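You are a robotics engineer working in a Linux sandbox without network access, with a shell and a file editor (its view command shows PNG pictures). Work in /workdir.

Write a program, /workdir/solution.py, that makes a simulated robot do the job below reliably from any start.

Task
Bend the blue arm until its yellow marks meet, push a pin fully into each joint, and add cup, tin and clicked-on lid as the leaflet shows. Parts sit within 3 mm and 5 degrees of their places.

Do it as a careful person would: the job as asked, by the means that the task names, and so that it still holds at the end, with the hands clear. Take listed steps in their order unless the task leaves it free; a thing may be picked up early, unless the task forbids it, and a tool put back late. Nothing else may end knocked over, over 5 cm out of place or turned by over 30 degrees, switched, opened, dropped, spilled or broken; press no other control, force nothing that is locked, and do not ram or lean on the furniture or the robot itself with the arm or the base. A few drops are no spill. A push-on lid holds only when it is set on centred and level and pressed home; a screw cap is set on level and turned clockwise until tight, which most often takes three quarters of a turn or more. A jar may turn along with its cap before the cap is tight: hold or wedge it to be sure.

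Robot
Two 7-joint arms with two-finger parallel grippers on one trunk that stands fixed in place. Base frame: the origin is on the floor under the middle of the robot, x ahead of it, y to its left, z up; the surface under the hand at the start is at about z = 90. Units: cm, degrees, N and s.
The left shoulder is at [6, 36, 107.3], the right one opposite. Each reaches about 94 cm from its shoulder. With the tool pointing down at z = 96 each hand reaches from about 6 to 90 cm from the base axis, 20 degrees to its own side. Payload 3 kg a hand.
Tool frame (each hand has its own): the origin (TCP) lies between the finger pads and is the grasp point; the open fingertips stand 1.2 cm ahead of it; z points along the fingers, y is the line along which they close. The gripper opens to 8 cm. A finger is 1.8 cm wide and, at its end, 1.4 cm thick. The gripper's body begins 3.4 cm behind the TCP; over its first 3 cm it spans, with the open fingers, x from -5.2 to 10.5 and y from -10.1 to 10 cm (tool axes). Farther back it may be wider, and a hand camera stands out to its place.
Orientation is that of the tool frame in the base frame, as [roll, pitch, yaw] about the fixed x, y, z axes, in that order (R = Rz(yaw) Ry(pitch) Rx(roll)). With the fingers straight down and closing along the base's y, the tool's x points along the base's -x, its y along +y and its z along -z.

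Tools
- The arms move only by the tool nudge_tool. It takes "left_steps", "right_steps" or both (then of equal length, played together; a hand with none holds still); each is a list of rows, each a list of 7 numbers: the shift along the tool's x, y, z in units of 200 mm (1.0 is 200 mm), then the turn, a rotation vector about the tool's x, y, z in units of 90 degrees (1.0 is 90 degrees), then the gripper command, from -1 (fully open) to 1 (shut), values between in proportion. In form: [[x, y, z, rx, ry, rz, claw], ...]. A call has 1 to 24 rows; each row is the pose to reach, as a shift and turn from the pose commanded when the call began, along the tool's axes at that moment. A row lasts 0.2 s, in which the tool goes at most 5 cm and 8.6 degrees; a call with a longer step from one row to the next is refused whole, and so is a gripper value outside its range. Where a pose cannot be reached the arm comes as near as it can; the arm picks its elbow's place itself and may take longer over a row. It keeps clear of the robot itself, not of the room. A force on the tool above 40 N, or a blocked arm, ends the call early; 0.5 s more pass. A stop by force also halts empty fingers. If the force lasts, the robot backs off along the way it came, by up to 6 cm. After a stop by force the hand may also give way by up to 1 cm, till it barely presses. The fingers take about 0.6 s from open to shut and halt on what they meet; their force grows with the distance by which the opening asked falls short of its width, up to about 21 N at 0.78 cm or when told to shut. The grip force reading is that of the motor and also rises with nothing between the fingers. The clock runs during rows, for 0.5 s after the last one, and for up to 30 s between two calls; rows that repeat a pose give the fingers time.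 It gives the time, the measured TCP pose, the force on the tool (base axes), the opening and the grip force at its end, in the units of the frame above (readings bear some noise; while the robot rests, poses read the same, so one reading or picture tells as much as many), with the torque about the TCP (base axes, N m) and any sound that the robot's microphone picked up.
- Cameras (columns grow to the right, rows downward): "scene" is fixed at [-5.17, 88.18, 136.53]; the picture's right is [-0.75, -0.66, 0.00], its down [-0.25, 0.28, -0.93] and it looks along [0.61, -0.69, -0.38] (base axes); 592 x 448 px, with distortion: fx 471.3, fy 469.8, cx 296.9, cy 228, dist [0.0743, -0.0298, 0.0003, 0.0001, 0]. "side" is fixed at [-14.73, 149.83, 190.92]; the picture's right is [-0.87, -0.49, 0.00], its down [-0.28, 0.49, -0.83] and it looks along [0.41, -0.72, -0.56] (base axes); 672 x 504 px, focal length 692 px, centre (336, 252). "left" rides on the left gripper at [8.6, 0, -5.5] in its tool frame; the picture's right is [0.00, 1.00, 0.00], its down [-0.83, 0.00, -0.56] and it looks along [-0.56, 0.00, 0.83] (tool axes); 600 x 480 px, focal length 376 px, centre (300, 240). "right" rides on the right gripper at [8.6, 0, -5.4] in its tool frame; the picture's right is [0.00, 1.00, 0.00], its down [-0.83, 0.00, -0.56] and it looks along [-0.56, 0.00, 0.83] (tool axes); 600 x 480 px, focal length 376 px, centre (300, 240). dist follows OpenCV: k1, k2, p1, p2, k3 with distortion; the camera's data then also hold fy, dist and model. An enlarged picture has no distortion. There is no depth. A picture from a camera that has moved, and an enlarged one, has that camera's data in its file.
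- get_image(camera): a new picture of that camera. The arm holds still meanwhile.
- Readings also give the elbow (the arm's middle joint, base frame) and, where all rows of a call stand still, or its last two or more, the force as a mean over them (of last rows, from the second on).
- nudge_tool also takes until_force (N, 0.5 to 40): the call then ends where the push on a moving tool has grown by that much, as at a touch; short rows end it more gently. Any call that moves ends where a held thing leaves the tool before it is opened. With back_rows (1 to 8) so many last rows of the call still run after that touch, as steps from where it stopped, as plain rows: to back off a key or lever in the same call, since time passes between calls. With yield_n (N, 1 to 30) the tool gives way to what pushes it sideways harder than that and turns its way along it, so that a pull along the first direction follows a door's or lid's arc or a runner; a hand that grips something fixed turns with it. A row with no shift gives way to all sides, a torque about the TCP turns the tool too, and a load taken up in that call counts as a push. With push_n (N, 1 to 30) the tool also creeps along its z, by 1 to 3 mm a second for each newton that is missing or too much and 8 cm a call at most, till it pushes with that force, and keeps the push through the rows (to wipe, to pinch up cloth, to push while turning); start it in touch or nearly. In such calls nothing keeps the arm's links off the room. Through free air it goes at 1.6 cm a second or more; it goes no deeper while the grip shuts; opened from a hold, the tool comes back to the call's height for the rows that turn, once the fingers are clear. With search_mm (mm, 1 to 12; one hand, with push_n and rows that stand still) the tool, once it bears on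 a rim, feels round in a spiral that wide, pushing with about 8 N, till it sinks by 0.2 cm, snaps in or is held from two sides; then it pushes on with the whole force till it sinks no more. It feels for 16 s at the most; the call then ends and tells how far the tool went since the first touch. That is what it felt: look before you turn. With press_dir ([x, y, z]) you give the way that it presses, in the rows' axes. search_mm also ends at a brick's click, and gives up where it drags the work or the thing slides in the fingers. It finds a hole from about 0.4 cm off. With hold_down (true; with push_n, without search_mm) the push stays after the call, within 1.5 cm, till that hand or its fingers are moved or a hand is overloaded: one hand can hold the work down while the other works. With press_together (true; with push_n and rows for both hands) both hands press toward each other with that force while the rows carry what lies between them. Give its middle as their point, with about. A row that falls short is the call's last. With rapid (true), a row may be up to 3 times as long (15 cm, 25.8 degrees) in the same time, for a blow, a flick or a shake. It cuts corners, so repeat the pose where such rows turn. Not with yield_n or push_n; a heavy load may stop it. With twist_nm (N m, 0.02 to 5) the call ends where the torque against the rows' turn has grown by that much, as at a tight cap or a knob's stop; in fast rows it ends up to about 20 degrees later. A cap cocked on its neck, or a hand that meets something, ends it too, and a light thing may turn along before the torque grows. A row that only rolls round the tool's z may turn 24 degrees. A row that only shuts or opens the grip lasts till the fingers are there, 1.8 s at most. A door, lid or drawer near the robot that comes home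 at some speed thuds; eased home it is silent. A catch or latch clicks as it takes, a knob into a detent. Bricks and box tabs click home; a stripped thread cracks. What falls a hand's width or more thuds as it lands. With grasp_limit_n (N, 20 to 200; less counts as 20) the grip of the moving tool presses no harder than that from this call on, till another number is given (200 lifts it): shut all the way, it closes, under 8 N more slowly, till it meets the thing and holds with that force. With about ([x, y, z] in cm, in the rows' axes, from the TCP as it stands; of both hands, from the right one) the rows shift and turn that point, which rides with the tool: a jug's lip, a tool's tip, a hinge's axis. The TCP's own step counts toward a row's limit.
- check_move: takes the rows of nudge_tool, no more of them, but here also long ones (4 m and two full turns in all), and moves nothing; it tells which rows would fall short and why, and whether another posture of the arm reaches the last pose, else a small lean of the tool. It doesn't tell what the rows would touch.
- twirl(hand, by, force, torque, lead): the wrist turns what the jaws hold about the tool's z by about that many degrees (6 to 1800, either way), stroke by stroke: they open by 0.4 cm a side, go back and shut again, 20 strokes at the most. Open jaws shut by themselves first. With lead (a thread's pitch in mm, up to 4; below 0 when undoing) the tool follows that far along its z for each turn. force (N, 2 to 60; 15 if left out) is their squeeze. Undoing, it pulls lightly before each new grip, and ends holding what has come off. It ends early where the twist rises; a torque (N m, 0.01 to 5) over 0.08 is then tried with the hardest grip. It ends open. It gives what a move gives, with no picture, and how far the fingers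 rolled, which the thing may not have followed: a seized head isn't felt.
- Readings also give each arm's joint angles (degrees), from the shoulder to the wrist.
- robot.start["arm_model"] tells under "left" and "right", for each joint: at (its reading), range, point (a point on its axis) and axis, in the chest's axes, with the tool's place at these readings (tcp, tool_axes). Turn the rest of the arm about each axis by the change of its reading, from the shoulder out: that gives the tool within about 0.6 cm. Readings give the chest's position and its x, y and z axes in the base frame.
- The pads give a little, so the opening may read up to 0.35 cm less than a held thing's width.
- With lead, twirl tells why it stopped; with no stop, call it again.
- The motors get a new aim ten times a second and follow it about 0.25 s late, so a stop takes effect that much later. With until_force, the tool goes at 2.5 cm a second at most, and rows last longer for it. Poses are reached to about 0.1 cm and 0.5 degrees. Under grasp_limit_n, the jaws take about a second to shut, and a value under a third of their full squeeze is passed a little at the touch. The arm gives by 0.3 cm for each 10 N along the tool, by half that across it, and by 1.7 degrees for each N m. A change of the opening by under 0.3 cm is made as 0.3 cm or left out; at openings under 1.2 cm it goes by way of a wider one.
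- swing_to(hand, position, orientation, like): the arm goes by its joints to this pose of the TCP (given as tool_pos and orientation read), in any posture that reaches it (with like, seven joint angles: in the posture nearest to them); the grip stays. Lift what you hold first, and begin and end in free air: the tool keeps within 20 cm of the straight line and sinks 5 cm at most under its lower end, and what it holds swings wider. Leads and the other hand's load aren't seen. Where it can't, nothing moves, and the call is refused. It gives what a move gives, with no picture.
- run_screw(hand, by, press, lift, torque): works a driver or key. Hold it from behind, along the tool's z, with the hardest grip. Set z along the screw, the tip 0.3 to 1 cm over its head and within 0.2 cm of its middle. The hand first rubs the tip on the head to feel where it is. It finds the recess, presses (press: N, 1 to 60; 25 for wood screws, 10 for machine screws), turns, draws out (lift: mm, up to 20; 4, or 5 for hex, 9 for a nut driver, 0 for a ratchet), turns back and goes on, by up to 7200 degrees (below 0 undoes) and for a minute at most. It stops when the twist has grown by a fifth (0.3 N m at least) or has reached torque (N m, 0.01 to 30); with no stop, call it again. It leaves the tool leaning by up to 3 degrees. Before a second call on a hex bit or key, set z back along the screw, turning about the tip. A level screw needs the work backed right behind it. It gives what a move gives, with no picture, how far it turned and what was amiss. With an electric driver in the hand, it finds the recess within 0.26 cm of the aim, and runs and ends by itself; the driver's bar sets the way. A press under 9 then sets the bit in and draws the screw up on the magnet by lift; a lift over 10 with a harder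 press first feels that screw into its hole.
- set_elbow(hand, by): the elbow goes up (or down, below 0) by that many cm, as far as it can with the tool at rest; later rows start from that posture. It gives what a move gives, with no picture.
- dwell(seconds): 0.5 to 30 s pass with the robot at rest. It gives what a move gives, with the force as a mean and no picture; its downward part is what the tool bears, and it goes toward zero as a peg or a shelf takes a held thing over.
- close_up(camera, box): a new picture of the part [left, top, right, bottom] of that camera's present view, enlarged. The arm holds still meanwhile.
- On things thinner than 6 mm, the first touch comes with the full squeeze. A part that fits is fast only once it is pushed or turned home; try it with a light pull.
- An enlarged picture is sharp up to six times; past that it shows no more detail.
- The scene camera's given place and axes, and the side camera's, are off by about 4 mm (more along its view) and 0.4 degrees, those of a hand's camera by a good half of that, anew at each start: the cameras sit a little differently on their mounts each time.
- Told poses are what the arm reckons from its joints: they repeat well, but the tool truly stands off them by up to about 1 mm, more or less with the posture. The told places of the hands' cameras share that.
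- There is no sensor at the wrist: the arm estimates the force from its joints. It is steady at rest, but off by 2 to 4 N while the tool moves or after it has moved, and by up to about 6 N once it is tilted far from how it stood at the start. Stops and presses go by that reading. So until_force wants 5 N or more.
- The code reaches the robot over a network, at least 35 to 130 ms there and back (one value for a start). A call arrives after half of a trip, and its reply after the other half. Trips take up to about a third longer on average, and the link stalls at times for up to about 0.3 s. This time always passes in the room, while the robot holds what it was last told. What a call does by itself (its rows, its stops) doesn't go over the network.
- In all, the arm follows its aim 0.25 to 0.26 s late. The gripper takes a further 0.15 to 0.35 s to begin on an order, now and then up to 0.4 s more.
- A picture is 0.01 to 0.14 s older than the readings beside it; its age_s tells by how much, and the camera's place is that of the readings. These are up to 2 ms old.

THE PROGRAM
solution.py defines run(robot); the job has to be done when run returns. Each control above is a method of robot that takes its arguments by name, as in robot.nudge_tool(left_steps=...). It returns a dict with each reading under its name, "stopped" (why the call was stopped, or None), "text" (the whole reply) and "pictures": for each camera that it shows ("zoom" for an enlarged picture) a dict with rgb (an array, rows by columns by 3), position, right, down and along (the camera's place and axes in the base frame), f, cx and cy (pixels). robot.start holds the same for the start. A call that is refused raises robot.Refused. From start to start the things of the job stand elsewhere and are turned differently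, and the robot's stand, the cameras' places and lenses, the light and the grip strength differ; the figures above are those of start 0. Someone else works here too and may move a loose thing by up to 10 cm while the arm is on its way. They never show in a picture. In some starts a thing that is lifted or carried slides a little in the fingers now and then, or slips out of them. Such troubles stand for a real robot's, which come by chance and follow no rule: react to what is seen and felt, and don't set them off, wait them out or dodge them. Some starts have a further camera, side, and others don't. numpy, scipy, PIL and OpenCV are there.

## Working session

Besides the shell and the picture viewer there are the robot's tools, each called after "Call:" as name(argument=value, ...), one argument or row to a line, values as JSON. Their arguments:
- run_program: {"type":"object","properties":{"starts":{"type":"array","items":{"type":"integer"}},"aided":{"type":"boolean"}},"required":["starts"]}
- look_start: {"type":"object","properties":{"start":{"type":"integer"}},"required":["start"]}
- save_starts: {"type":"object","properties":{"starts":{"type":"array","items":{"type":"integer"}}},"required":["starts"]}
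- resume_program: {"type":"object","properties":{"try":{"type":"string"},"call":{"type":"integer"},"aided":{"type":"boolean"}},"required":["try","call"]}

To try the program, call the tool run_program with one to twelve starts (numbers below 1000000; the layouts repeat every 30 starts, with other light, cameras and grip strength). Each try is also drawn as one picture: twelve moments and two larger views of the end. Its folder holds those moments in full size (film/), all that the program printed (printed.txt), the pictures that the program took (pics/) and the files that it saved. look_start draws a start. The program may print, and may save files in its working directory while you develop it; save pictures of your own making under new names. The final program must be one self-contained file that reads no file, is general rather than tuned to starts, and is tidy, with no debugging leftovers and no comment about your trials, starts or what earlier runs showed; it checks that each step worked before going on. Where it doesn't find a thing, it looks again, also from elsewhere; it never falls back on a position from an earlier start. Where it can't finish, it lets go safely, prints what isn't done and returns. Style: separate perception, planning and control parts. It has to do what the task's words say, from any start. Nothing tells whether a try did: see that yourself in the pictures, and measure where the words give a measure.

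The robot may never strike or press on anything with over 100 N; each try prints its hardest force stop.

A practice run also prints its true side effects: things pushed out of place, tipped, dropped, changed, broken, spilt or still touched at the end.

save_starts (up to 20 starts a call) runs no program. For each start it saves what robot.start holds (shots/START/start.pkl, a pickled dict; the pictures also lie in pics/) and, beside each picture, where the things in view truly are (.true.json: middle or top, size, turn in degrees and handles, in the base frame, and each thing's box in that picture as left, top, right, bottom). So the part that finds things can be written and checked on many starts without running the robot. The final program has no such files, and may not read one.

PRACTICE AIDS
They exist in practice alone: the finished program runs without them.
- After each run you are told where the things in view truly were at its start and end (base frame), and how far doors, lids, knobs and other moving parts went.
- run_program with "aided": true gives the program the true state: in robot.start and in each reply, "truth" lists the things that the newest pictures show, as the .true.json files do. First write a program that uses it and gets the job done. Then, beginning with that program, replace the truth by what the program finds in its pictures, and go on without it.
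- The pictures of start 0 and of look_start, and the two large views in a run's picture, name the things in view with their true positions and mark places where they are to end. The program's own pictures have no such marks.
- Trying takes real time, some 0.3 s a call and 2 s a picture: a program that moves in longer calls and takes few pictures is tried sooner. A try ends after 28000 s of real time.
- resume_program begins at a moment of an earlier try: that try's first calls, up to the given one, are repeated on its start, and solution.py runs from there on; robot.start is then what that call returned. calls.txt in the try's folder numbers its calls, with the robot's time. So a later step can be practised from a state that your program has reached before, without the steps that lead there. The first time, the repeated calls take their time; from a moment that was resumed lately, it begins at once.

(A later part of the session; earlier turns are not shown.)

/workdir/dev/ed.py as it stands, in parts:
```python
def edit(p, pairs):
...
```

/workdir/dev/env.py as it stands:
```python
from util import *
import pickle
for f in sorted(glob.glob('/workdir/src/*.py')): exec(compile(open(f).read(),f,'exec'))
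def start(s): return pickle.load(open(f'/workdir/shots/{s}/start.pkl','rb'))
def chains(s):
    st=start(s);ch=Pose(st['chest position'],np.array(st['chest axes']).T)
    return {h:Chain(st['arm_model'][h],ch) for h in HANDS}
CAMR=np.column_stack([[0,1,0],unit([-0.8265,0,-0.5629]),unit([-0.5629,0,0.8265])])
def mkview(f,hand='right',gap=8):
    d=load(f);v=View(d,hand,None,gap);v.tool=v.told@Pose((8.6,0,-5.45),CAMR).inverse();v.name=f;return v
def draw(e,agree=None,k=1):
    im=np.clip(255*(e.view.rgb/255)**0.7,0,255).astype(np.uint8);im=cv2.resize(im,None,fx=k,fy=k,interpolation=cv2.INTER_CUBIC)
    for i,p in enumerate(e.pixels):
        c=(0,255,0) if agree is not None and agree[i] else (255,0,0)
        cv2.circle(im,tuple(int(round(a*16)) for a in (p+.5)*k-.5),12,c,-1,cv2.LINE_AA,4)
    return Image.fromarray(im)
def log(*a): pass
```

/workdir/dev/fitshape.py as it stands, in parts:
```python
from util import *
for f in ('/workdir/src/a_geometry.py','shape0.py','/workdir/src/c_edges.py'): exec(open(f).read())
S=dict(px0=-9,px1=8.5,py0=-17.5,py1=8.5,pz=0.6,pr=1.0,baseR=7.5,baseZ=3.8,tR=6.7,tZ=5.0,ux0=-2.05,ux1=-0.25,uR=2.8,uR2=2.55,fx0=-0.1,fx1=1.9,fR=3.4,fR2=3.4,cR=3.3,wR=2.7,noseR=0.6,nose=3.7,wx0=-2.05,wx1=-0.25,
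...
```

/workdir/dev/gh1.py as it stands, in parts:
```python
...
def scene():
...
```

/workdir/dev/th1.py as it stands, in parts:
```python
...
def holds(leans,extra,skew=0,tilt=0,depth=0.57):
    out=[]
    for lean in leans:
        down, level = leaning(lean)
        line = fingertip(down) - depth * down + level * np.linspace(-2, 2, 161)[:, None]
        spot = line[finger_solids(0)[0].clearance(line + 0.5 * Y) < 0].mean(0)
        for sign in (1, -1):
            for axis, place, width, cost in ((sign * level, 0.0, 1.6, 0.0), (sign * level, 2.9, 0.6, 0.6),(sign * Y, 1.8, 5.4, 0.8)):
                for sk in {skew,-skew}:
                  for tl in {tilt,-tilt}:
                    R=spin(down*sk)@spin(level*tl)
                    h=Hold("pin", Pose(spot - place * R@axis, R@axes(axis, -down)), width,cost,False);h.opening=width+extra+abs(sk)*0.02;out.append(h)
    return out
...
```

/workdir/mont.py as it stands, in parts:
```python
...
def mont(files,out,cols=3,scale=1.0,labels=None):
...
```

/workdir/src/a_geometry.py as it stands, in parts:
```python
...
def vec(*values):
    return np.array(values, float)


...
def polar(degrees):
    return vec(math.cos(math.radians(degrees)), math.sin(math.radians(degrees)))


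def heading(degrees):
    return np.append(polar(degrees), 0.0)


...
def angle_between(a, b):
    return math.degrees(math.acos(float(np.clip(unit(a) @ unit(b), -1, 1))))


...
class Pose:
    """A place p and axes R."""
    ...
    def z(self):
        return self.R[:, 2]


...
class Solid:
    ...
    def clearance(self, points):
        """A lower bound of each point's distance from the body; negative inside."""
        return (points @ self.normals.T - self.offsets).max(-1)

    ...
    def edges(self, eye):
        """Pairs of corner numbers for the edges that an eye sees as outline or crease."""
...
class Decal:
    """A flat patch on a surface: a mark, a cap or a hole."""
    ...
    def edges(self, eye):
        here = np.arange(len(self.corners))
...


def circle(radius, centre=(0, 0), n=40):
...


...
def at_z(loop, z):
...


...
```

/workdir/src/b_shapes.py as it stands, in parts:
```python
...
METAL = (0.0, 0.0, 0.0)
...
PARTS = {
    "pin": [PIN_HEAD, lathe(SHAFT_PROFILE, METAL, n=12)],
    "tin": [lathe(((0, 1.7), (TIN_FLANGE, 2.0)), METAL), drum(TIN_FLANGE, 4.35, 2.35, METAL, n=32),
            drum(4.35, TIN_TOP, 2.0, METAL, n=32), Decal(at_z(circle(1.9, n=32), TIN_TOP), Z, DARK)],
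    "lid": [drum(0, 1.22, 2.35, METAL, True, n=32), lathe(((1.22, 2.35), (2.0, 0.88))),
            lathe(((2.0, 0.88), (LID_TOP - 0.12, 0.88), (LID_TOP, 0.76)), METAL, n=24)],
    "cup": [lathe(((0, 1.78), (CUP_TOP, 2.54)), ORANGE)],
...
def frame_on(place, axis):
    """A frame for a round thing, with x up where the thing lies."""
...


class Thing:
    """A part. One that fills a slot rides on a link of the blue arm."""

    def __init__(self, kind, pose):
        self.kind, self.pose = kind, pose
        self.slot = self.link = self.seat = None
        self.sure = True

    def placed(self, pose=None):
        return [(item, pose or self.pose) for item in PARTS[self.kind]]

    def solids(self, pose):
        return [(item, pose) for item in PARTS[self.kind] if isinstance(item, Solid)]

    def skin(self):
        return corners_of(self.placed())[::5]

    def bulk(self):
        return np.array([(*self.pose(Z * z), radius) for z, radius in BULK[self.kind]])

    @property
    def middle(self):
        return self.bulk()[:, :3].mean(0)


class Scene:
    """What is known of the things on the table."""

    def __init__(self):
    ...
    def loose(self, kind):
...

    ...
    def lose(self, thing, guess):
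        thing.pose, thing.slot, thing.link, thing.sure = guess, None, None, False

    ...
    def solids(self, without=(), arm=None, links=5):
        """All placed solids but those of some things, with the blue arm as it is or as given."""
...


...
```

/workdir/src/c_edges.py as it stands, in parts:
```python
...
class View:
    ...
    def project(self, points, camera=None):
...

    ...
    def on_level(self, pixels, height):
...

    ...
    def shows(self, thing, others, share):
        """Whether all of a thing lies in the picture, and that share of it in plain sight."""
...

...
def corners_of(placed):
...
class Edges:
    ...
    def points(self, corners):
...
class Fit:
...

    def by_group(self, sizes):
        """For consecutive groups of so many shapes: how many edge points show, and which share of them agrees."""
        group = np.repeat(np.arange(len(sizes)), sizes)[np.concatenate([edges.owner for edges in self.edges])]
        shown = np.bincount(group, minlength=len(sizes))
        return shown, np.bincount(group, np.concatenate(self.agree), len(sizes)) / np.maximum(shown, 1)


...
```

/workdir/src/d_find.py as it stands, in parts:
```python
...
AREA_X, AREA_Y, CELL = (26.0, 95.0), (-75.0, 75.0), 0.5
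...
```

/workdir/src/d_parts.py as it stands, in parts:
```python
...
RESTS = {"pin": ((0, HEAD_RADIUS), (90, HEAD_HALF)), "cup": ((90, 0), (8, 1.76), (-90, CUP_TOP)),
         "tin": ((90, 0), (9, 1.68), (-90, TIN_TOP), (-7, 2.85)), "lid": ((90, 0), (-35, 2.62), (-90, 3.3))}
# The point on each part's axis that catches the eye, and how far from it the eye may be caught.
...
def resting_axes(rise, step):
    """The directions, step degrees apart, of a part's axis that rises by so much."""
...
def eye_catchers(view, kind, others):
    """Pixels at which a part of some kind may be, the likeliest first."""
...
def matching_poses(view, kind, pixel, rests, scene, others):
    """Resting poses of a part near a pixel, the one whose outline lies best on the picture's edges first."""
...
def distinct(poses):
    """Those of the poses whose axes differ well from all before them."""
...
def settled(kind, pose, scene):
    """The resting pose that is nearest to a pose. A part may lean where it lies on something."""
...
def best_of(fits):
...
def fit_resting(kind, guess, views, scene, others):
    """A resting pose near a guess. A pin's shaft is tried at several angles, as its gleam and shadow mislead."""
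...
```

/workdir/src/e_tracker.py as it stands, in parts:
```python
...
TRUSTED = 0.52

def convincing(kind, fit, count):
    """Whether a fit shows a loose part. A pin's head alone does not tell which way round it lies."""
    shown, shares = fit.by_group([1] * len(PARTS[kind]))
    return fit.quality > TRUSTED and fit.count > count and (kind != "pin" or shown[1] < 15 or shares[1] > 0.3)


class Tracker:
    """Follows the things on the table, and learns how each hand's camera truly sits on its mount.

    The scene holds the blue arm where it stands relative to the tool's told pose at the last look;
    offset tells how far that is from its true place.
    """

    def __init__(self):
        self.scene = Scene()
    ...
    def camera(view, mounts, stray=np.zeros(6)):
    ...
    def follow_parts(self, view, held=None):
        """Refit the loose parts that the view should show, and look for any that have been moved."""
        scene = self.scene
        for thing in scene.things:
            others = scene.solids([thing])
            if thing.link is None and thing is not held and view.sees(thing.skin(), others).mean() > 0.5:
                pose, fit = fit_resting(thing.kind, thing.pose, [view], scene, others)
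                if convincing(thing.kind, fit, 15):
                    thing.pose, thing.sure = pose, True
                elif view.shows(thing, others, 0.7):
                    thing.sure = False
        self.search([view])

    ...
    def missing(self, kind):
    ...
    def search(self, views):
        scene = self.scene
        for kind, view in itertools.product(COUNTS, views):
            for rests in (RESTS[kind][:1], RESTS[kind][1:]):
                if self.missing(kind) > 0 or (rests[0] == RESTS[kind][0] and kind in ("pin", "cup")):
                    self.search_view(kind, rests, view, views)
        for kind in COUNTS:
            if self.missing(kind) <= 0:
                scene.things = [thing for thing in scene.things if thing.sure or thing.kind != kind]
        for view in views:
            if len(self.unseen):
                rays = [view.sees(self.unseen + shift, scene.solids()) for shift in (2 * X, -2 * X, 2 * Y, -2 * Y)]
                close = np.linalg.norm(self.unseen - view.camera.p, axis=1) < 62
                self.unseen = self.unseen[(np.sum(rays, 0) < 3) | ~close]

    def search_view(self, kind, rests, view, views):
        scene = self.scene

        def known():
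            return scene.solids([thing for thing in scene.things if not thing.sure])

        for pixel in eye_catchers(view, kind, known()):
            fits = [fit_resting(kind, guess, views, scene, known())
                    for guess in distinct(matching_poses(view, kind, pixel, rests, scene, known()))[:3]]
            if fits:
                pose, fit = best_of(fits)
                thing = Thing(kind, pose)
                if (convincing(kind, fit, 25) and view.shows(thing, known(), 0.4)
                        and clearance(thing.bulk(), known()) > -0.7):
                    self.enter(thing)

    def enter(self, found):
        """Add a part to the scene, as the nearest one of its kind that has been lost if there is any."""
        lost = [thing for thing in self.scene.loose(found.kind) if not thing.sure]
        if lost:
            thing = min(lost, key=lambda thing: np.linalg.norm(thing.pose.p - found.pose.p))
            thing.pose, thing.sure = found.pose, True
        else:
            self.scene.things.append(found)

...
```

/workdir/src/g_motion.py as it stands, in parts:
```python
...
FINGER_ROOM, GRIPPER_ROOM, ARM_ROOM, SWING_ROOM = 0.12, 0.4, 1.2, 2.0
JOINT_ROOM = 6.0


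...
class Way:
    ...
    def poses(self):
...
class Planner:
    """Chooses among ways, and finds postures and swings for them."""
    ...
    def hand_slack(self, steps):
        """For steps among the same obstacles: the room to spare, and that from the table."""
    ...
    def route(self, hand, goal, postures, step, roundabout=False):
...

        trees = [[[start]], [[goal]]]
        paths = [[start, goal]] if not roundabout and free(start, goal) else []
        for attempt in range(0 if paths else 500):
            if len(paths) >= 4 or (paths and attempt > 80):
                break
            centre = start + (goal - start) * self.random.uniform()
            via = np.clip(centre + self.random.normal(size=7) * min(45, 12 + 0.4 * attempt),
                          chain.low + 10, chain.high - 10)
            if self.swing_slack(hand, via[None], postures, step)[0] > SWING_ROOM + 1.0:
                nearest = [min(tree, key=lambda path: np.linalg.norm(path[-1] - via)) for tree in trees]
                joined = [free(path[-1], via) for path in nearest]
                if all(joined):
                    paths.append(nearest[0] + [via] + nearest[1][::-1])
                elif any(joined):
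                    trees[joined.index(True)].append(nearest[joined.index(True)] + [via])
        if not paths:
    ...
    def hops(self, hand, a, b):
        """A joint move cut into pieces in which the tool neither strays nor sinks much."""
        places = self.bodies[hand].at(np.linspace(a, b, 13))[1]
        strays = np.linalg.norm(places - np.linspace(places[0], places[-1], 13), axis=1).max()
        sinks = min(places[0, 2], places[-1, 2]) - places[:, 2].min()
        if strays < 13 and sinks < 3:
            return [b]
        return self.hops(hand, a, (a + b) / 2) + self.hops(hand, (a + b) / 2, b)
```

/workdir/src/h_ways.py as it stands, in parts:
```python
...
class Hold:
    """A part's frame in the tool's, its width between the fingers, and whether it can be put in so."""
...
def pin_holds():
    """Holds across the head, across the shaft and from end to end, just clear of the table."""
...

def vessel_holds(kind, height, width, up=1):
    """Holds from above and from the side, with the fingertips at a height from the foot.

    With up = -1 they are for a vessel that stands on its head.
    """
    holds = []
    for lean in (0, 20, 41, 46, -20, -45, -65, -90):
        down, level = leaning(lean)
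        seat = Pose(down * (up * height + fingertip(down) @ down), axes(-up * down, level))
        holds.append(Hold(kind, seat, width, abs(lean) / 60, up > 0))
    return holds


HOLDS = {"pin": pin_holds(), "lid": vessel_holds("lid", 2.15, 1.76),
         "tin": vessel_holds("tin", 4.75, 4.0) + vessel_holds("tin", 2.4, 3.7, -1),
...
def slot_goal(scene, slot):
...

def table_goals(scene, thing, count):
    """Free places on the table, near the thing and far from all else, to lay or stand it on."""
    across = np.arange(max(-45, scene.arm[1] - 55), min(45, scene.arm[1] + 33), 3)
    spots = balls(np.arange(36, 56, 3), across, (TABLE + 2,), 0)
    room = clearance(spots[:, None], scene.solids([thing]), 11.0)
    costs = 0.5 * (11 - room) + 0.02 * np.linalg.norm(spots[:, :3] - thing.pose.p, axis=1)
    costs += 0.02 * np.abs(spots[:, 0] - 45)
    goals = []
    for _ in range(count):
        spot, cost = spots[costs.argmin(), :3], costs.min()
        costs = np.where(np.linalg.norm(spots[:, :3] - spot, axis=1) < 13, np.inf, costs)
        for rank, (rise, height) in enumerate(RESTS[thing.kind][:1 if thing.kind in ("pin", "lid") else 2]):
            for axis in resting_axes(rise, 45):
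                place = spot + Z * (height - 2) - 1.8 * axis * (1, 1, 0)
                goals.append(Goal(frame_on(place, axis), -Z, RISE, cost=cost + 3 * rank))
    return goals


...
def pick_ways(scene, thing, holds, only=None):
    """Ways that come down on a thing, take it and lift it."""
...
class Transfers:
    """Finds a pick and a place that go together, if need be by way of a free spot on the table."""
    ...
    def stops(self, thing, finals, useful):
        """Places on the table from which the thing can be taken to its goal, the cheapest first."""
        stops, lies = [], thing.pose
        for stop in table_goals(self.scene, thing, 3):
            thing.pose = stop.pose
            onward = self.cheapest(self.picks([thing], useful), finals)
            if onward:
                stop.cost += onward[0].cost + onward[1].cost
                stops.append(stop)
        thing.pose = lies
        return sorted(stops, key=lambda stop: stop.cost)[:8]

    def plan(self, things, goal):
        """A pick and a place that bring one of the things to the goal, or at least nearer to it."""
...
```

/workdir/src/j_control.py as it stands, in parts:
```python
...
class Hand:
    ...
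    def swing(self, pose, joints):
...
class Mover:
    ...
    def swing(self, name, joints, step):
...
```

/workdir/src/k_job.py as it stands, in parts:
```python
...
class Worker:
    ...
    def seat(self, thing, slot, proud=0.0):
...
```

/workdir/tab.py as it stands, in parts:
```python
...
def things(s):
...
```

```bash
cd /workdir/dev; cat > gh2.py <<'E'
exec(open('gh1.py').read().split('def work')[0])
import scipy.linalg
cases=[('304_right','lid',(83.93,64.94,90),90),('310_left','tin',(65.71,57.14,91.68),9),('313_left','lid',(87.88,61.88,92.62),-35),('313_left','lid',(57.18,61.87,92.62),-35),('315_left','tin',(73.86,50.48,92.85),-7),
('339_left','lid',(65.12,10.97,93.37),-35),('361_left','lid',(65.78,10.48,93.37),-35),('384_right','lid',(45.85,-40.12,92.62),-35),('468_right','lid',(45.06,-37.1,92.62),-35),('484_right','lid',(38.62,-35.48,92.62),-35),('488_right','lid',(38.8,-35.48,92.62),-35),('503_right','lid',(38.3,-31.2,92.62),-35),('291_right','lid',(41.75,-38.3,90),90),('007_right','lid',(41.9,-38.4,90),90),('007_right','tin',(50.4,-47.6,90),90)]
for name,kind,p,rise in cases:
    T=scene();sc=T.scene
    view=mkview('/workdir/runs/039_start14/pics/'+name,name.split('_')[1]);view.camera=T.camera(view,T.mounts)
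    for px in [q for q in eye_catchers(view,kind,sc.solids()) if np.linalg.norm(view.on_level(q,91.5)[:2]-p[:2])<4][:2]:
      for rests in (RESTS[kind][:1],RESTS[kind][1:]):
        fits=[fit_resting(kind,g,[view],sc,sc.solids()) for g in distinct(matching_poses(view,kind,px,rests,sc,sc.solids()))[:3]]
        if not fits: continue
        pose,fit=best_of(fits);e=fit.edges[0];a=fit.agree[0]
        if a.sum()<10: continue
        M=lambda w:(e.normals*w[:,None]).T@e.normals
        print(name,kind,pose.p,'rise %d q %.2f n %d'%(90-angle_between(pose.z,Z),fit.quality,fit.count),'shares',scipy.linalg.eigvalsh(M(a*e.lengths),M(e.lengths)))
E
time python3 gh2.py
```

```text
310_left tin [69.95 55.93 90.  ] rise 90 q 0.18 n 31 shares [0.13 0.25]
310_left tin [72.34 56.45 92.85] rise -7 q 0.36 n 47 shares [0.35 0.46]
310_left tin [65.43 59.96 90.  ] rise 90 q 0.22 n 38 shares [0.15 0.3 ]
310_left tin [67.33 55.21 92.85] rise -7 q 0.42 n 47 shares [0.36 0.5 ]
313_left lid [86.2 63.  90. ] rise 90 q 0.39 n 51 shares [0.35 0.43]
313_left lid [87.88 61.88 92.62] rise -35 q 0.75 n 97 shares [0.3  0.82]
339_left lid [63.89 10.94 90.75] rise 90 q 0.28 n 30 shares [0.27 0.29]
339_left lid [65.12 10.97 93.37] rise -35 q 0.55 n 70 shares [0.49 0.6 ]
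361_left lid [64.26 11.7  90.75] rise 90 q 0.33 n 43 shares [0.22 0.41]
361_left lid [65.78 10.48 93.37] rise -29 q 0.58 n 74 shares [0.15 0.65]
384_right lid [ 46.83 -39.67  90.  ] rise 90 q 0.49 n 65 shares [0.39 0.54]
384_right lid [ 45.81 -39.39  92.62] rise -35 q 0.61 n 70 shares [0.56 0.67]
384_right lid [ 46.83 -39.67  90.  ] rise 90 q 0.48 n 64 shares [0.39 0.54]
384_right lid [ 45.85 -40.12  92.62] rise -35 q 0.62 n 71 shares [0.55 0.69]
468_right lid [ 44.85 -36.08  90.  ] rise 90 q 0.41 n 56 shares [0.3  0.49]
468_right lid [ 44.63 -37.27  92.62] rise -35 q 0.45 n 54 shares [0.4  0.51]
468_right lid [ 44.72 -36.46  90.  ] rise 90 q 0.46 n 63 shares [0.43 0.48]
468_right lid [ 45.06 -37.1   92.62] rise -35 q 0.57 n 69 shares [0.53 0.63]
484_right lid [ 39.16 -35.55  90.  ] rise 90 q 0.47 n 55 shares [0.38 0.56]
484_right lid [ 38.62 -35.48  92.62] rise -35 q 0.63 n 76 shares [0.59 0.73]
488_right lid [ 39.59 -35.42  90.  ] rise 90 q 0.65 n 80 shares [0.49 0.73]
488_right lid [ 38.82 -35.46  92.62] rise -35 q 0.65 n 73 shares [0.56 0.72]
488_right lid [ 39.58 -35.42  90.  ] rise 90 q 0.65 n 80 shares [0.5  0.73]
488_right lid [ 39.86 -35.07  92.62] rise -35 q 0.53 n 64 shares [0.44 0.59]
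503_right lid [ 38.33 -31.26  90.  ] rise 90 q 0.61 n 81 shares [0.55 0.64]
503_right lid [ 38.6  -31.85  93.3 ] rise -90 q 0.59 n 59 shares [0.48 0.71]
291_right lid [ 41.57 -38.47  90.  ] rise 90 q 0.54 n 71 shares [0.48 0.57]
291_right lid [ 40.94 -38.47  93.3 ] rise -90 q 0.89 n 85 shares [0.81 0.94]
007_right lid [ 41.91 -38.43  90.  ] rise 90 q 0.54 n 74 shares [0.53 0.61]
007_right lid [ 41.44 -38.72  93.3 ] rise -90 q 0.66 n 67 shares [0.53 0.73]
007_right tin [ 50.4  -47.57  90.  ] rise 90 q 0.70 n 136 shares [0.57 0.78]
007_right tin [ 50.69 -47.62  97.  ] rise -90 q 0.65 n 64 shares [0.47 0.88]
007_right tin [ 50.4  -47.58  90.  ] rise 90 q 0.70 n 135 shares [0.57 0.76]
007_right tin [ 50.69 -47.62  97.  ] rise -90 q 0.65 n 64 shares [0.47 0.88]
real	0m17.116s
user	0m17.022s
sys	0m0.916s
```

```bash
cd /workdir/dev; cat > gh3.py <<'E'
exec(open('gh1.py').read().split('def work')[0])
ims=[]
for name,p,rise in (('291_right',(41.75,-38.31,90),90),('294_right',(41.75,-38.31,90),90),('007_right',(41.9,-38.4,90),90),('377_right',(51.23,-37.5,92.62),-35),('389_right',(46.02,-40.12,92.62),-35),('488_right',(38.8,-35.48,92.62),-35)):
    T=scene();sc=T.scene
    view=mkview('/workdir/runs/039_start14/pics/'+name,name.split('_')[1]);view.camera=T.camera(view,T.mounts)
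    if name[0]=='2': view.gap=8 if name[2]=='1' else 4.16
    if rise==90: fits=[fit_resting('lid',frame_on(vec(*p),Z),[view],sc,sc.solids())]
    else: fits=[fit_resting('lid',frame_on(vec(*p),a),[view],sc,sc.solids()) for a in resting_axes(rise,20)]
    pose,fit=best_of(fits);e=fit.edges[0];print(name,pose.p,fit.quality)
    e.pixels=view.project(e.points(corners_of(Thing('lid',pose).placed())))
    c=e.pixels.mean(0);h=np.ptp(e.pixels,axis=0).max()*0.65;k=6
    im=draw(e,fit.agree[0],k).crop(tuple(int(x*k) for x in (*(c-h),*(c+h)))).resize((480,480),Image.LANCZOS);ims.append(im)
mont(ims,'/tmp/m.png',3)
E
time python3 gh3.py
```

```text
291_right [ 41.82 -38.34  90.  ] 0.7348484848484849
294_right [ 41.81 -38.38  90.  ] 0.8257575757575758
007_right [ 41.91 -38.43  90.  ] 0.5441176470588235
377_right [ 51.24 -37.5   92.62] 0.7637795275590551
389_right [ 46.02 -40.12  92.62] 0.7872340425531915
488_right [ 38.84 -35.44  92.62] 0.7345132743362832
real	0m4.548s
user	0m4.448s
sys	0m0.499s
```

View /tmp/m.png

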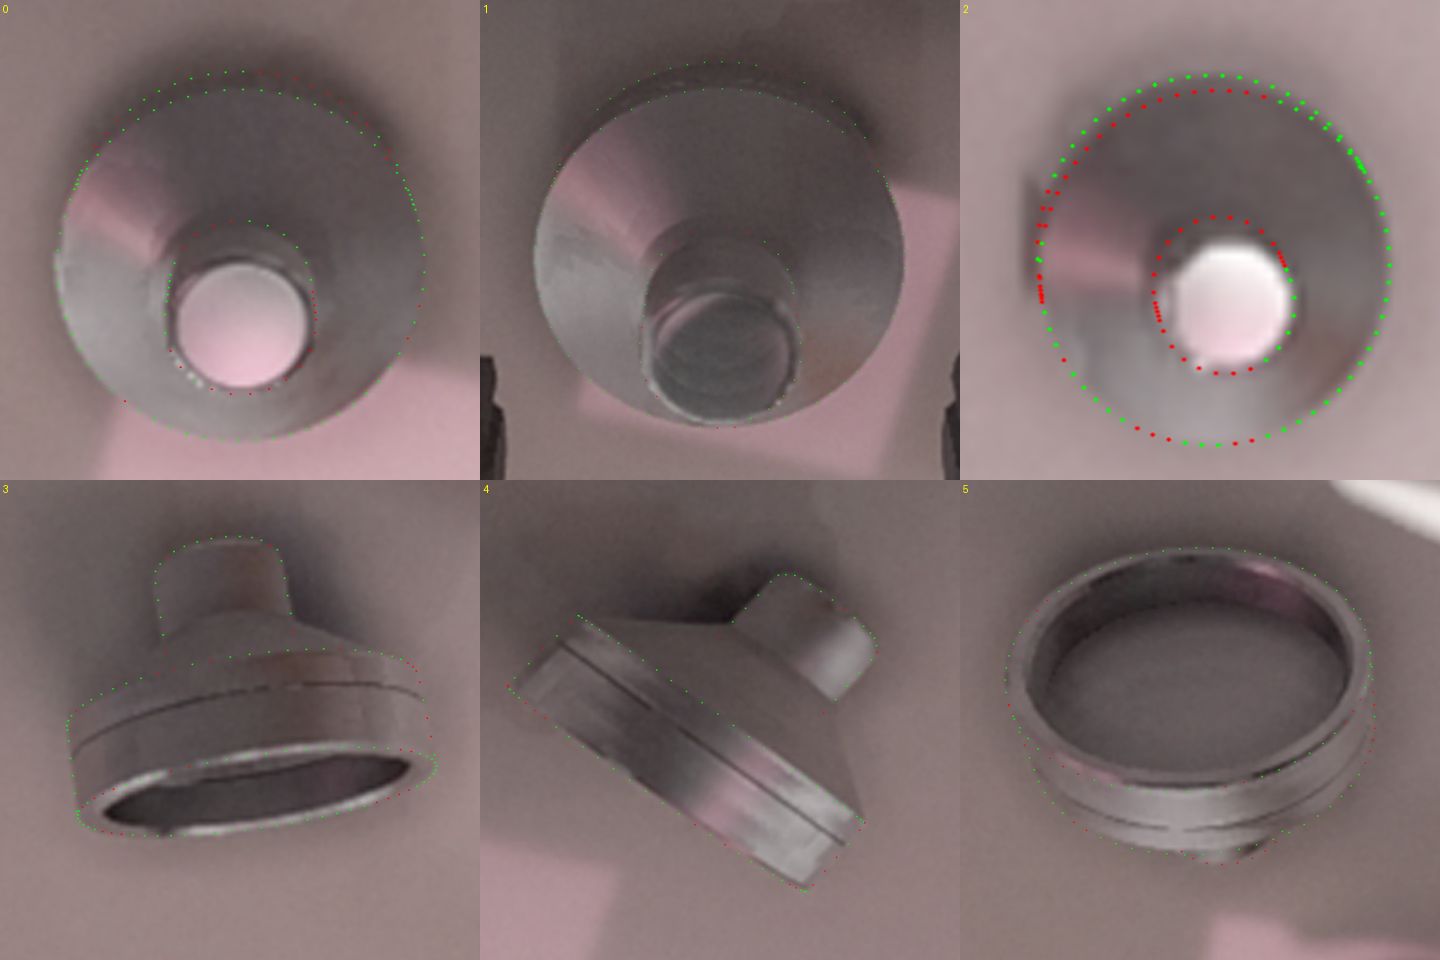

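```bash
cd /workdir/dev; cp -r ../src src_backup_1410; cat ed.py; sed -n 1,60p ../src/a_geometry.py; cat ../src/d_find.py | head -30; grep -n "AREA" ../src/*.py
```

```text
def edit(p, pairs):
    p='/workdir/src/'+p
    s=open(p).read()
    for a,b in pairs:
        if isinstance(a,tuple): a=s[s.index(a[0]):s.index(a[1],s.index(a[0]))]
        assert s.count(a)==1,(p,a,s.count(a))
        s=s.replace(a,b)
    open(p,'w').write(s)
"""Pose the blue training arm, pin its joints, and add tin, lid and cup.

Parts of this file: geometry, shapes, perception, planning, control, the job.
Lengths are in cm, angles in degrees, forces in N, all in the robot's base frame.
"""
import collections
import contextlib
import copy
import itertools
import math

import cv2
import numpy as np
from scipy.linalg import block_diag
from scipy.spatial.transform import Rotation

# --------------------------------------------------------------------------
# Geometry
# --------------------------------------------------------------------------

X, Y, Z = np.eye(3)
HANDS = ("left", "right")
SIDE = {"left": 1.0, "right": -1.0}
OTHER = {"left": "right", "right": "left"}
TABLE = 90.0


def vec(*values):
    return np.array(values, float)


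def unit(v):
    v = np.asarray(v, float)
    return v / np.maximum(np.linalg.norm(v, axis=-1, keepdims=True), 1e-12)


def polar(degrees):
    return vec(math.cos(math.radians(degrees)), math.sin(math.radians(degrees)))


def heading(degrees):
    return np.append(polar(degrees), 0.0)


def azimuth(v):
    return math.degrees(math.atan2(v[1], v[0]))


def angle_between(a, b):
    return math.degrees(math.acos(float(np.clip(unit(a) @ unit(b), -1, 1))))


def spin(degrees):
    """Rotation matrix of a rotation vector that is given in degrees."""
    return cv2.Rodrigues(np.radians(np.asarray(degrees, float)))[0]


def spin_of(matrix):
    return np.degrees(Rotation.from_matrix(matrix).as_rotvec())



# --------------------------------------------------------------------------
# Perception: finding the blue arm, the pin holder and the leaflet
# --------------------------------------------------------------------------

# The part of the table that is searched, and the size of a cell in its maps.
AREA_X, AREA_Y, CELL = (26.0, 95.0), (-75.0, 75.0), 0.5


def table_cells(height, cell=CELL):
    xs, ys = np.meshgrid(np.arange(*AREA_X, cell), np.arange(*AREA_Y, cell))
    return np.dstack([xs, ys, np.full(xs.shape, height)])


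def blueness(view):
    tint = tinted(view.rgb, BLUE)
    return np.clip((tint - np.median(tint) - 0.2) / 0.3, 0, 1)


def darkness(view):
    light = tinted(view.rgb, (0, 0, 1))
    return np.clip((np.percentile(light, 65) - light) / 0.8, 0, 1)


def hull(views, quality, height, hiders=()):
    """A map at some height of how much of a quality each cell has in the view that shows the least of it."""
    maps = [view.at(np.where(view.mask(hiders), np.nan, quality(view)).astype(np.float32), table_cells(height))
            for view in views]
    return np.nan_to_num(np.fmin.reduce(maps), nan=0.3)
../src/d_find.py:8:AREA_X, AREA_Y, CELL = (26.0, 95.0), (-75.0, 75.0), 0.5
../src/d_find.py:12:    xs, ys = np.meshgrid(np.arange(*AREA_X, cell), np.arange(*AREA_Y, cell))
../src/d_parts.py:43:    return pixels[(spots[:, 0] > AREA_X[0]) & (spots[:, 0] < AREA_X[1]) & (np.abs(spots[:, 1]) < AREA_Y[1])][:8]
../src/g_motion.py:236:        over_table = places[:, 0] - (-np.inf if step.load is None else AREA_X[0])
../src/h_ways.py:314:        if x > AREA_X[0] + 5 and clearance(passed, others).min() > min(0.3, clearance(bulk, others) - 0.1):
```

```bash
cd /workdir/dev; python3 - <<'E'
from ed import edit
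edit('a_geometry.py',[("from scipy.linalg import block_diag","from scipy.linalg import block_diag, eigvalsh")])
edit('b_shapes.py',[("""LID_TOP, 0.76)), METAL, n=24)],""","""LID_TOP, 0.76)), METAL, n=24),
            Decal(at_z(circle(2.03, n=32), 0), -Z, METAL)],"""),
("""    \"\"\"A part. One that fills a slot rides on a link of the blue arm.\"\"\"""","""    \"\"\"A part. One that fills a slot rides on a link of the blue arm; one that has fallen may lie any way up.\"\"\""""),
("        self.sure = True\n","        self.sure, self.fallen = True, False\n"),
("thing.pose, thing.slot, thing.link, thing.sure = guess, None, None, False","thing.pose, thing.slot, thing.link, thing.sure, thing.fallen = guess, None, None, False, True"),
])
edit('c_edges.py',[("""    def by_group(self, sizes):""","""    @property
    def evenness(self):
        \"\"\"The share of edges that agree among those of the direction that fares worst.\"\"\"
        normals = np.vstack([edges.normals * np.sqrt(edges.lengths)[:, None] for edges in self.edges])
        agreeing = normals[np.concatenate(self.agree)]
        return eigvalsh(agreeing.T @ agreeing, normals.T @ normals + 1e-6 * np.eye(2))[0]

    def by_group(self, sizes):""")])
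edit('d_parts.py',[(""", (-35, 2.62), (-90, 3.3))}""",""", (-35, 2.62))}"""),
("""    return pixels[(spots[:, 0] > AREA_X[0]) & (spots[:, 0] < AREA_X[1]) & (np.abs(spots[:, 1]) < AREA_Y[1])][:8]""",
"""    on_table = (spots[:, 0] > AREA_X[0]) & (spots[:, 0] < AREA_X[1]) & (np.abs(spots[:, 1]) < AREA_Y[1])
    return pixels[on_table & (np.linalg.norm(spots - view.camera.p, axis=1) < 80)][:8]"""),
])
edit('e_tracker.py',[
(("def convincing(","class Tracker"),'''def convincing(kind, pose, fit, count):
    """Whether a fit shows a loose part.

    A pin's head alone does not tell which way round it lies, and a vessel on its side is easily
    mistaken for any two long edges.
    """
    if fit.quality <= TRUSTED or fit.count <= count:
        return False
    if kind == "pin":
        shown, shares = fit.by_group([1] * len(PARTS[kind]))
        return shown[1] < 15 or shares[1] > 0.3
    return abs(pose.z[2]) > 0.9 or fit.evenness > 0.35


'''),
("""                pose, fit = fit_resting(thing.kind, thing.pose, [view], scene, others)
                if convincing(thing.kind, fit, 15):
""","""                fits = [fit_resting(thing.kind, thing.pose, [view], scene, others)]
                if thing.fallen and thing.kind != "pin":
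                    fits += self.fits_near(thing.kind, view.project(thing.middle), view, [view], others, True)
                pose, fit = best_of(fits)
                if convincing(thing.kind, pose, fit, 15):
"""),
("""            for rests in (RESTS[kind][:1], RESTS[kind][1:]):
                if self.missing(kind) > 0 or (rests[0] == RESTS[kind][0] and kind in ("pin", "cup")):
                    self.search_view(kind, rests, view, views)
""","""            if self.missing(kind) > 0 or kind in ("pin", "cup"):
                self.search_view(kind, view, views)
"""),
(("    def search_view(","    def enter("),'''    def fits_near(self, kind, pixel, view, views, others, any_way_up):
        """The best fit near a pixel of a part that rests as usual, and of one that does not; each if it convinces."""
        found = []
        for rests in (RESTS[kind][:1], RESTS[kind][1:])[:1 + any_way_up]:
            fits = [fit_resting(kind, guess, views, self.scene, others)
                    for guess in distinct(matching_poses(view, kind, pixel, rests, self.scene, others))[:3]]
            if fits and convincing(kind, *best_of(fits), 25):
                found.append(best_of(fits))
        return found

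    def search_view(self, kind, view, views):
        def lost():
            return [thing for thing in self.scene.things if not thing.sure]

        for pixel in eye_catchers(view, kind, self.scene.solids(lost())):
            known = self.scene.solids(lost())
            fits = self.fits_near(kind, pixel, view, views, known, any(thing.kind == kind for thing in lost()))
            if fits:
                thing = Thing(kind, best_of(fits)[0])
                if view.shows(thing, known, 0.4) and clearance(thing.bulk(), known) > -0.7:
                    self.enter(thing)

'''),
])
edit('h_ways.py',[
('''def vessel_holds(kind, height, width, up=1):''','''def vessel_holds(kind, height, width, up=1, leans=(0, 20, 41, 46, -20, -45, -65, -90)):'''),
("    for lean in (0, 20, 41, 46, -20, -45, -65, -90):\n","    for lean in leans:\n"),
('''HOLDS = {"pin": pin_holds(), "lid": vessel_holds("lid", 2.15, 1.76),''','''def lid_holds():
    """Holds on the knob. Those with the fingertips alone are for a lid that lies on its side."""
    shallow = [Hold("lid", Pose(Z * back) @ hold.seat, hold.width, back, False) for back in (0.55, 0.75)
               for hold in vessel_holds("lid", 2.1, 1.76, leans=(-90, -100))]
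    return vessel_holds("lid", 2.15, 1.76) + shallow


HOLDS = {"pin": pin_holds(), "lid": lid_holds(),'''),
('''def table_goals(''','''# How each part may be put down on the table. A lid that is left leaning on its rim falls upright.
LAYS = {"pin": RESTS["pin"][:1], "cup": RESTS["cup"][:2], "tin": RESTS["tin"][:2], "lid": ((90, 0), (58, 1.25))}


def table_goals('''),
('''enumerate(RESTS[thing.kind][:1 if thing.kind in ("pin", "lid") else 2]):''','''enumerate(LAYS[thing.kind]):'''),
("            thing.pose = stop.pose\n","            thing.pose = settled(thing.kind, stop.pose, self.scene)\n"),
])
edit('g_motion.py',[
('''"""A joint move cut into pieces in which the tool neither strays nor sinks much."""''','''"""A joint move cut into pieces in which no joint turns far and the tool neither strays nor sinks much."""'''),
("        if strays < 13 and sinks < 3:","        if np.abs(b - a).max() < HOP and strays < 13 and sinks < 3:"),
("JOINT_ROOM = 6.0\n","# How near a joint may come to its limit, and how far it may turn in one swing.\nJOINT_ROOM, HOP = 6.0, 45.0\n"),
("chain.low + 10, chain.high - 10)","chain.low + 20, chain.high - 20)"),
])
E
grep -n "fallen\|convincing" ../src/*.py; cd ..; sh build.sh
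```

```text
../src/b_shapes.py:136:    """A part. One that fills a slot rides on a link of the blue arm; one that has fallen may lie any way up."""
../src/b_shapes.py:141:        self.sure, self.fallen = True, False
../src/b_shapes.py:182:        thing.pose, thing.slot, thing.link, thing.sure, thing.fallen = guess, None, None, False, True
../src/e_tracker.py:18:def convincing(kind, pose, fit, count):
../src/e_tracker.py:131:                if thing.fallen and thing.kind != "pin":
../src/e_tracker.py:134:                if convincing(thing.kind, pose, fit, 15):
../src/e_tracker.py:188:            if fits and convincing(kind, *best_of(fits), 25):
```

```bash
cd /workdir/dev; cat > gh4.py <<'E'
exec(open('gh1.py').read().split('def work')[0])
import time
for name in '304_right 313_left 339_left 361_left 372_right 384_right 387_right 408_right 412_right 468_right 482_right 488_right 503_right 518_right 291_right 007_right'.split():
    T=scene();sc=T.scene
    view=mkview('/workdir/runs/039_start14/pics/'+name,name.split('_')[1]);view.camera=T.camera(view,T.mounts)
    lid=Thing('lid',frame_on(vec(30,70,90),Z));sc.things.append(lid);sc.lose(lid,lid.pose)
    t=time.time();T.search_view('lid',view,[view]);t1=time.time()-t
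    a=[(t.sure,t.pose.p,t.pose.z) for t in sc.loose('lid')]
    if lid.sure: T.follow_parts(view)
    print(name,a,'->',[(t.sure,t.pose.p,t.pose.z) for t in sc.loose('lid')] if lid.sure else '','%.1f s'%t1)
E
time python3 gh4.py | sed 's/array//g'
```

```text
304_right [(False, ([30., 70., 90.]), ([0., 0., 1.]))] ->  3.8 s
313_left [(True, ([77.59, 61.88, 92.62]), ([-0.  ,  0.82, -0.57]))] -> [(True, ([77.61, 61.88, 92.62]), ([-0.  ,  0.82, -0.57]))] 2.6 s
339_left [(True, ([65.12, 10.97, 93.37]), ([-0.82, -0.02, -0.57]))] -> [(True, ([65.12, 10.97, 93.37]), ([-0.82, -0.02, -0.57]))] 1.3 s
361_left [(False, ([30., 70., 90.]), ([0., 0., 1.]))] ->  6.1 s
372_right [(False, ([30., 70., 90.]), ([0., 0., 1.]))] ->  5.4 s
384_right [(True, ([ 46.12, -40.02,  92.62]), ([ 0.39,  0.72, -0.57]))] -> [(True, ([ 46.13, -40.02,  92.62]), ([ 0.39,  0.72, -0.57]))] 1.2 s
387_right [(True, ([ 46.17, -39.98,  92.62]), ([ 0.39,  0.72, -0.57]))] -> [(True, ([ 46.18, -39.98,  92.62]), ([ 0.39,  0.72, -0.57]))] 1.1 s
408_right [(True, ([ 39.33, -33.08,  92.62]), ([ 0.79, -0.2 , -0.57]))] -> [(True, ([ 39.33, -33.08,  92.62]), ([ 0.79, -0.2 , -0.57]))] 1.1 s
412_right [(True, ([ 39.26, -33.1 ,  92.62]), ([ 0.8 , -0.17, -0.57]))] -> [(True, ([ 39.26, -33.1 ,  92.62]), ([ 0.8 , -0.17, -0.57]))] 1.2 s
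468_right [(True, ([ 44.98, -37.07,  92.62]), ([-0.5 ,  0.65, -0.57]))] -> [(True, ([ 44.98, -37.07,  92.62]), ([-0.5 ,  0.65, -0.57]))] 1.2 s
482_right [(True, ([ 38.7 , -35.51,  92.62]), ([ 0.8 ,  0.2 , -0.57]))] -> [(True, ([ 38.7 , -35.52,  92.62]), ([ 0.8 ,  0.2 , -0.57]))] 1.0 s
488_right [(True, ([ 38.83, -35.42,  92.62]), ([ 0.79,  0.21, -0.57]))] -> [(True, ([ 38.83, -35.43,  92.62]), ([ 0.79,  0.21, -0.57]))] 1.3 s
503_right [(True, ([ 38.32, -30.7 ,  92.62]), ([ 0.37, -0.73, -0.57]))] -> [(True, ([ 38.32, -30.7 ,  92.62]), ([ 0.37, -0.73, -0.57]))] 1.3 s
518_right [(True, ([ 30.54, -34.21,  92.62]), ([ 0.81,  0.12, -0.57]))] -> [(True, ([ 30.53, -34.2 ,  92.62]), ([ 0.81,  0.11, -0.57]))] 1.2 s
291_right [(True, ([ 40.21, -38.94,  92.62]), ([ 0.73,  0.36, -0.57]))] -> [(True, ([ 40.21, -38.95,  92.62]), ([ 0.73,  0.37, -0.57]))] 1.2 s
007_right [(True, ([ 41.91, -38.43,  90.  ]), ([-0., -0.,  1.]))] -> [(True, ([ 41.91, -38.43,  90.  ]), ([-0., -0.,  1.]))] 2.8 s
real	0m47.960s
user	0m47.290s
sys	0m1.438s
```

```bash
cd /workdir/dev; cat > gh5.py <<'E'
exec(open('gh1.py').read().split('def work')[0])
import time
st=start(134);P=Planner(st)
post={'right':vec(9.6,-40.2,12,120.5,7.9,98.9,20.1),'left':vec(-9.6, -40.2, -12.0, 120.5, -7.9, 98.9, -20.1)}
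for p in ((51.2,-37.5),(40,20),(70,-25)):
  for az in range(0,360,60):
    T=scene();sc=T.scene;TT=Transfers(P,sc,lambda h:post)
    lid=Thing('lid',frame_on(vec(*p,92.62),heading(az)*polar(-35)[0]+Z*polar(-35)[1]));sc.things.append(lid)
    t=time.time();pair=TT.plan([lid],slot_goal(sc,'lid'))
    print(p,az,'%.1f s'%(time.time()-t),pair and (pair[0].hand,pair[0].cost,pair[0].hold.seat.z,pair[0].hold.seat.p,pair[0].poses[2].z,pair[1].cost,pair[1].choice,pair[1].goal.pose.p,pair[1].goal.pose.z,pair[1].poses[2].z))
E
time python3 gh5.py | sed 's/array//g;s/np.float64//g'
```

```text
(51.2, -37.5) 0 0.9 s None
(51.2, -37.5) 60 0.8 s None
(51.2, -37.5) 120 0.8 s None
(51.2, -37.5) 180 0.8 s None
(51.2, -37.5) 240 0.8 s None
(51.2, -37.5) 300 0.8 s None
(40, 20) 0 0.9 s None
(40, 20) 60 1.2 s None
(40, 20) 120 1.1 s None
(40, 20) 180 1.2 s None
(40, 20) 240 1.2 s None
(40, 20) 300 1.2 s None
(70, -25) 0 1.2 s None
(70, -25) 60 1.3 s None
(70, -25) 120 1.2 s None
(70, -25) 180 1.2 s None
(70, -25) 240 1.2 s None
(70, -25) 300 1.2 s None
real	0m19.600s
user	0m23.698s
sys	0m0.807s
```

```bash
cd /workdir/dev; cat > gh6.py <<'E'
exec(open('gh1.py').read().split('def work')[0])
st=start(134);P=Planner(st)
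post={'right':vec(9.6,-40.2,12,120.5,7.9,98.9,20.1),'left':vec(-9.6, -40.2, -12.0, 120.5, -7.9, 98.9, -20.1)}
T=scene();sc=T.scene;TT=Transfers(P,sc,lambda h:post)
lid=Thing('lid',frame_on(vec(51,-40,92.62),heading(180)*polar(-35)[0]+Z*polar(-35)[1]));sc.things.append(lid)
for back in (.55,.75,.9,1.0):
 for h in vessel_holds("lid", 2.1, 1.76, leans=(-90, -100,-110)):
  hold=Hold("lid", Pose(Z * back) @ h.seat, h.width, back, False)
  for roll in (0,180):
    ways=pick_ways(sc,lid,[hold],(roll,0))
    if ways: print(back,hold.seat.z,roll,ways[0].poses[2].p,ways[0].poses[2].z,[np.round(np.ravel(P.hand_slack([s])),2) for s in ways[0].steps])
E
python3 gh6.py | sed 's/array//g;s/np.float64//g'
cat > gh7.py <<'E'
exec(open('gh1.py').read().split('def work')[0])
for name in '291_right 294_right 488_right 503_right 408_right'.split():
    T=scene();sc=T.scene
    view=mkview('/workdir/runs/039_start14/pics/'+name,name.split('_')[1]);view.camera=T.camera(view,T.mounts)
    for px in eye_catchers(view,'lid',sc.solids()):
        for pose,fit in T.fits_near('lid',px,view,[view],sc.solids(),True): print(name,pose.p,pose.z,'q %.2f n %d len %.0f'%(fit.quality,fit.count,fit.length))
E
python3 gh7.py
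```

```text
0.55 [ 1.  0. -0.] 180 [ 48.24 -40.    91.36] [ 0.57  0.   -0.82] [([2.  , 7.94]), ([0.02, 2.44]), ([-1.52, -0.06]), ([0.02, 2.15]), ([2.  , 7.65])]
0.55 [0.98 0.   0.17] 180 [ 48.44 -40.    91.49] [ 0.42  0.   -0.91] [([2.  , 8.09]), ([-0.45,  2.59]), ([-0.98,  0.09]), ([0.72, 2.15]), ([2.  , 7.65])]
0.55 [0.94 0.   0.34] 180 [ 48.64 -40.    91.6 ] [ 0.26  0.   -0.97] [([2.  , 8.21]), ([-0.36,  2.71]), ([-1.92,  0.21]), ([1.32, 2.15]), ([2.  , 7.65])]
0.75 [ 1.  0. -0.] 180 [ 48.13 -40.    91.53] [ 0.57  0.   -0.82] [([2.  , 8.11]), ([0.18, 2.61]), ([-1.36,  0.11]), ([0.18, 2.15]), ([2.  , 7.65])]
0.75 [0.98 0.   0.17] 180 [ 48.35 -40.    91.67] [ 0.42  0.   -0.91] [([2.  , 8.27]), ([-0.39,  2.77]), ([-0.92,  0.27]), ([0.9 , 2.15]), ([2.  , 7.65])]
0.75 [0.94 0.   0.34] 180 [ 48.59 -40.    91.79] [ 0.26  0.   -0.97] [([2.  , 8.41]), ([-0.29,  2.91]), ([-1.85,  0.41]), ([1.51, 2.15]), ([2.  , 7.65])]
0.9 [ 1.  0. -0.] 180 [ 48.04 -40.    91.65] [ 0.57  0.   -0.82] [([2.  , 8.23]), ([0.3 , 2.73]), ([-1.24,  0.23]), ([0.3 , 2.15]), ([2.  , 7.65])]
0.9 [0.98 0.   0.17] 180 [ 48.29 -40.    91.8 ] [ 0.42  0.   -0.91] [([2.  , 8.41]), ([-0.34,  2.91]), ([-0.88,  0.41]), ([1.03, 2.15]), ([2.  , 7.65])]
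0.9 [0.94 0.   0.34] 180 [ 48.55 -40.    91.94] [ 0.26  0.   -0.97] [([2.  , 8.55]), ([-0.24,  3.05]), ([-1.8 ,  0.55]), ([1.65, 2.15]), ([2.  , 7.65])]
1.0 [ 1.  0. -0.] 180 [ 47.99 -40.    91.73] [ 0.57  0.   -0.82] [([2.  , 8.31]), ([0.32, 2.81]), ([-1.16,  0.31]), ([0.39, 2.15]), ([2.  , 7.65])]
1.0 [0.98 0.   0.17] 180 [ 48.25 -40.    91.89] [ 0.42  0.   -0.91] [([2. , 8.5]), ([-0.31,  3.  ]), ([-0.85,  0.5 ]), ([1.12, 2.15]), ([2.  , 7.65])]
1.0 [0.94 0.   0.34] 180 [ 48.52 -40.    92.03] [ 0.26  0.   -0.97] [([2.  , 8.65]), ([-0.21,  3.15]), ([-1.77,  0.65]), ([1.75, 2.15]), ([2.  , 7.65])]
291_right [ 41.57 -38.47  90.  ] [0. 0. 1.] q 0.54 n 71 len 257
291_right [ 40.21 -38.94  92.62] [ 0.73  0.36 -0.57] q 0.67 n 137 len 416
291_right [ 46.81 -30.84  92.62] [ 0.17  0.8  -0.57] q 0.72 n 69 len 203
294_right [ 41.81 -38.38  90.  ] [-0. -0.  1.] q 0.83 n 109 len 635
294_right [ 40.75 -38.62  92.62] [ 0.8   0.17 -0.57] q 0.58 n 113 len 545
488_right [ 39.59 -35.42  90.  ] [ 0. -0.  1.] q 0.65 n 80 len 331
488_right [ 38.83 -35.42  92.62] [ 0.79  0.21 -0.57] q 0.76 n 157 len 560
488_right [ 39.58 -35.42  90.  ] [ 0. -0.  1.] q 0.65 n 80 len 330
488_right [ 39.36 -35.24  92.62] [-0.76 -0.3  -0.57] q 0.68 n 147 len 498
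488_right [ 44.67 -31.12  92.62] [ 0.26  0.78 -0.57] q 0.58 n 86 len 264
503_right [ 38.33 -31.26  90.  ] [-0. -0.  1.] q 0.61 n 81 len 166
503_right [ 38.32 -30.7   92.62] [ 0.37 -0.73 -0.57] q 0.68 n 149 len 212
503_right [ 46.56 -30.37  92.62] [ 0.58  0.58 -0.57] q 0.64 n 64 len 103
408_right [ 40.94 -32.45  90.  ] [-0.  0.  1.] q 0.53 n 71 len 141
408_right [ 39.33 -33.08  92.62] [ 0.79 -0.2  -0.57] q 0.66 n 133 len 224
408_right [ 39.33 -33.08  92.62] [ 0.79 -0.2  -0.57] q 0.66 n 133 len 224
```

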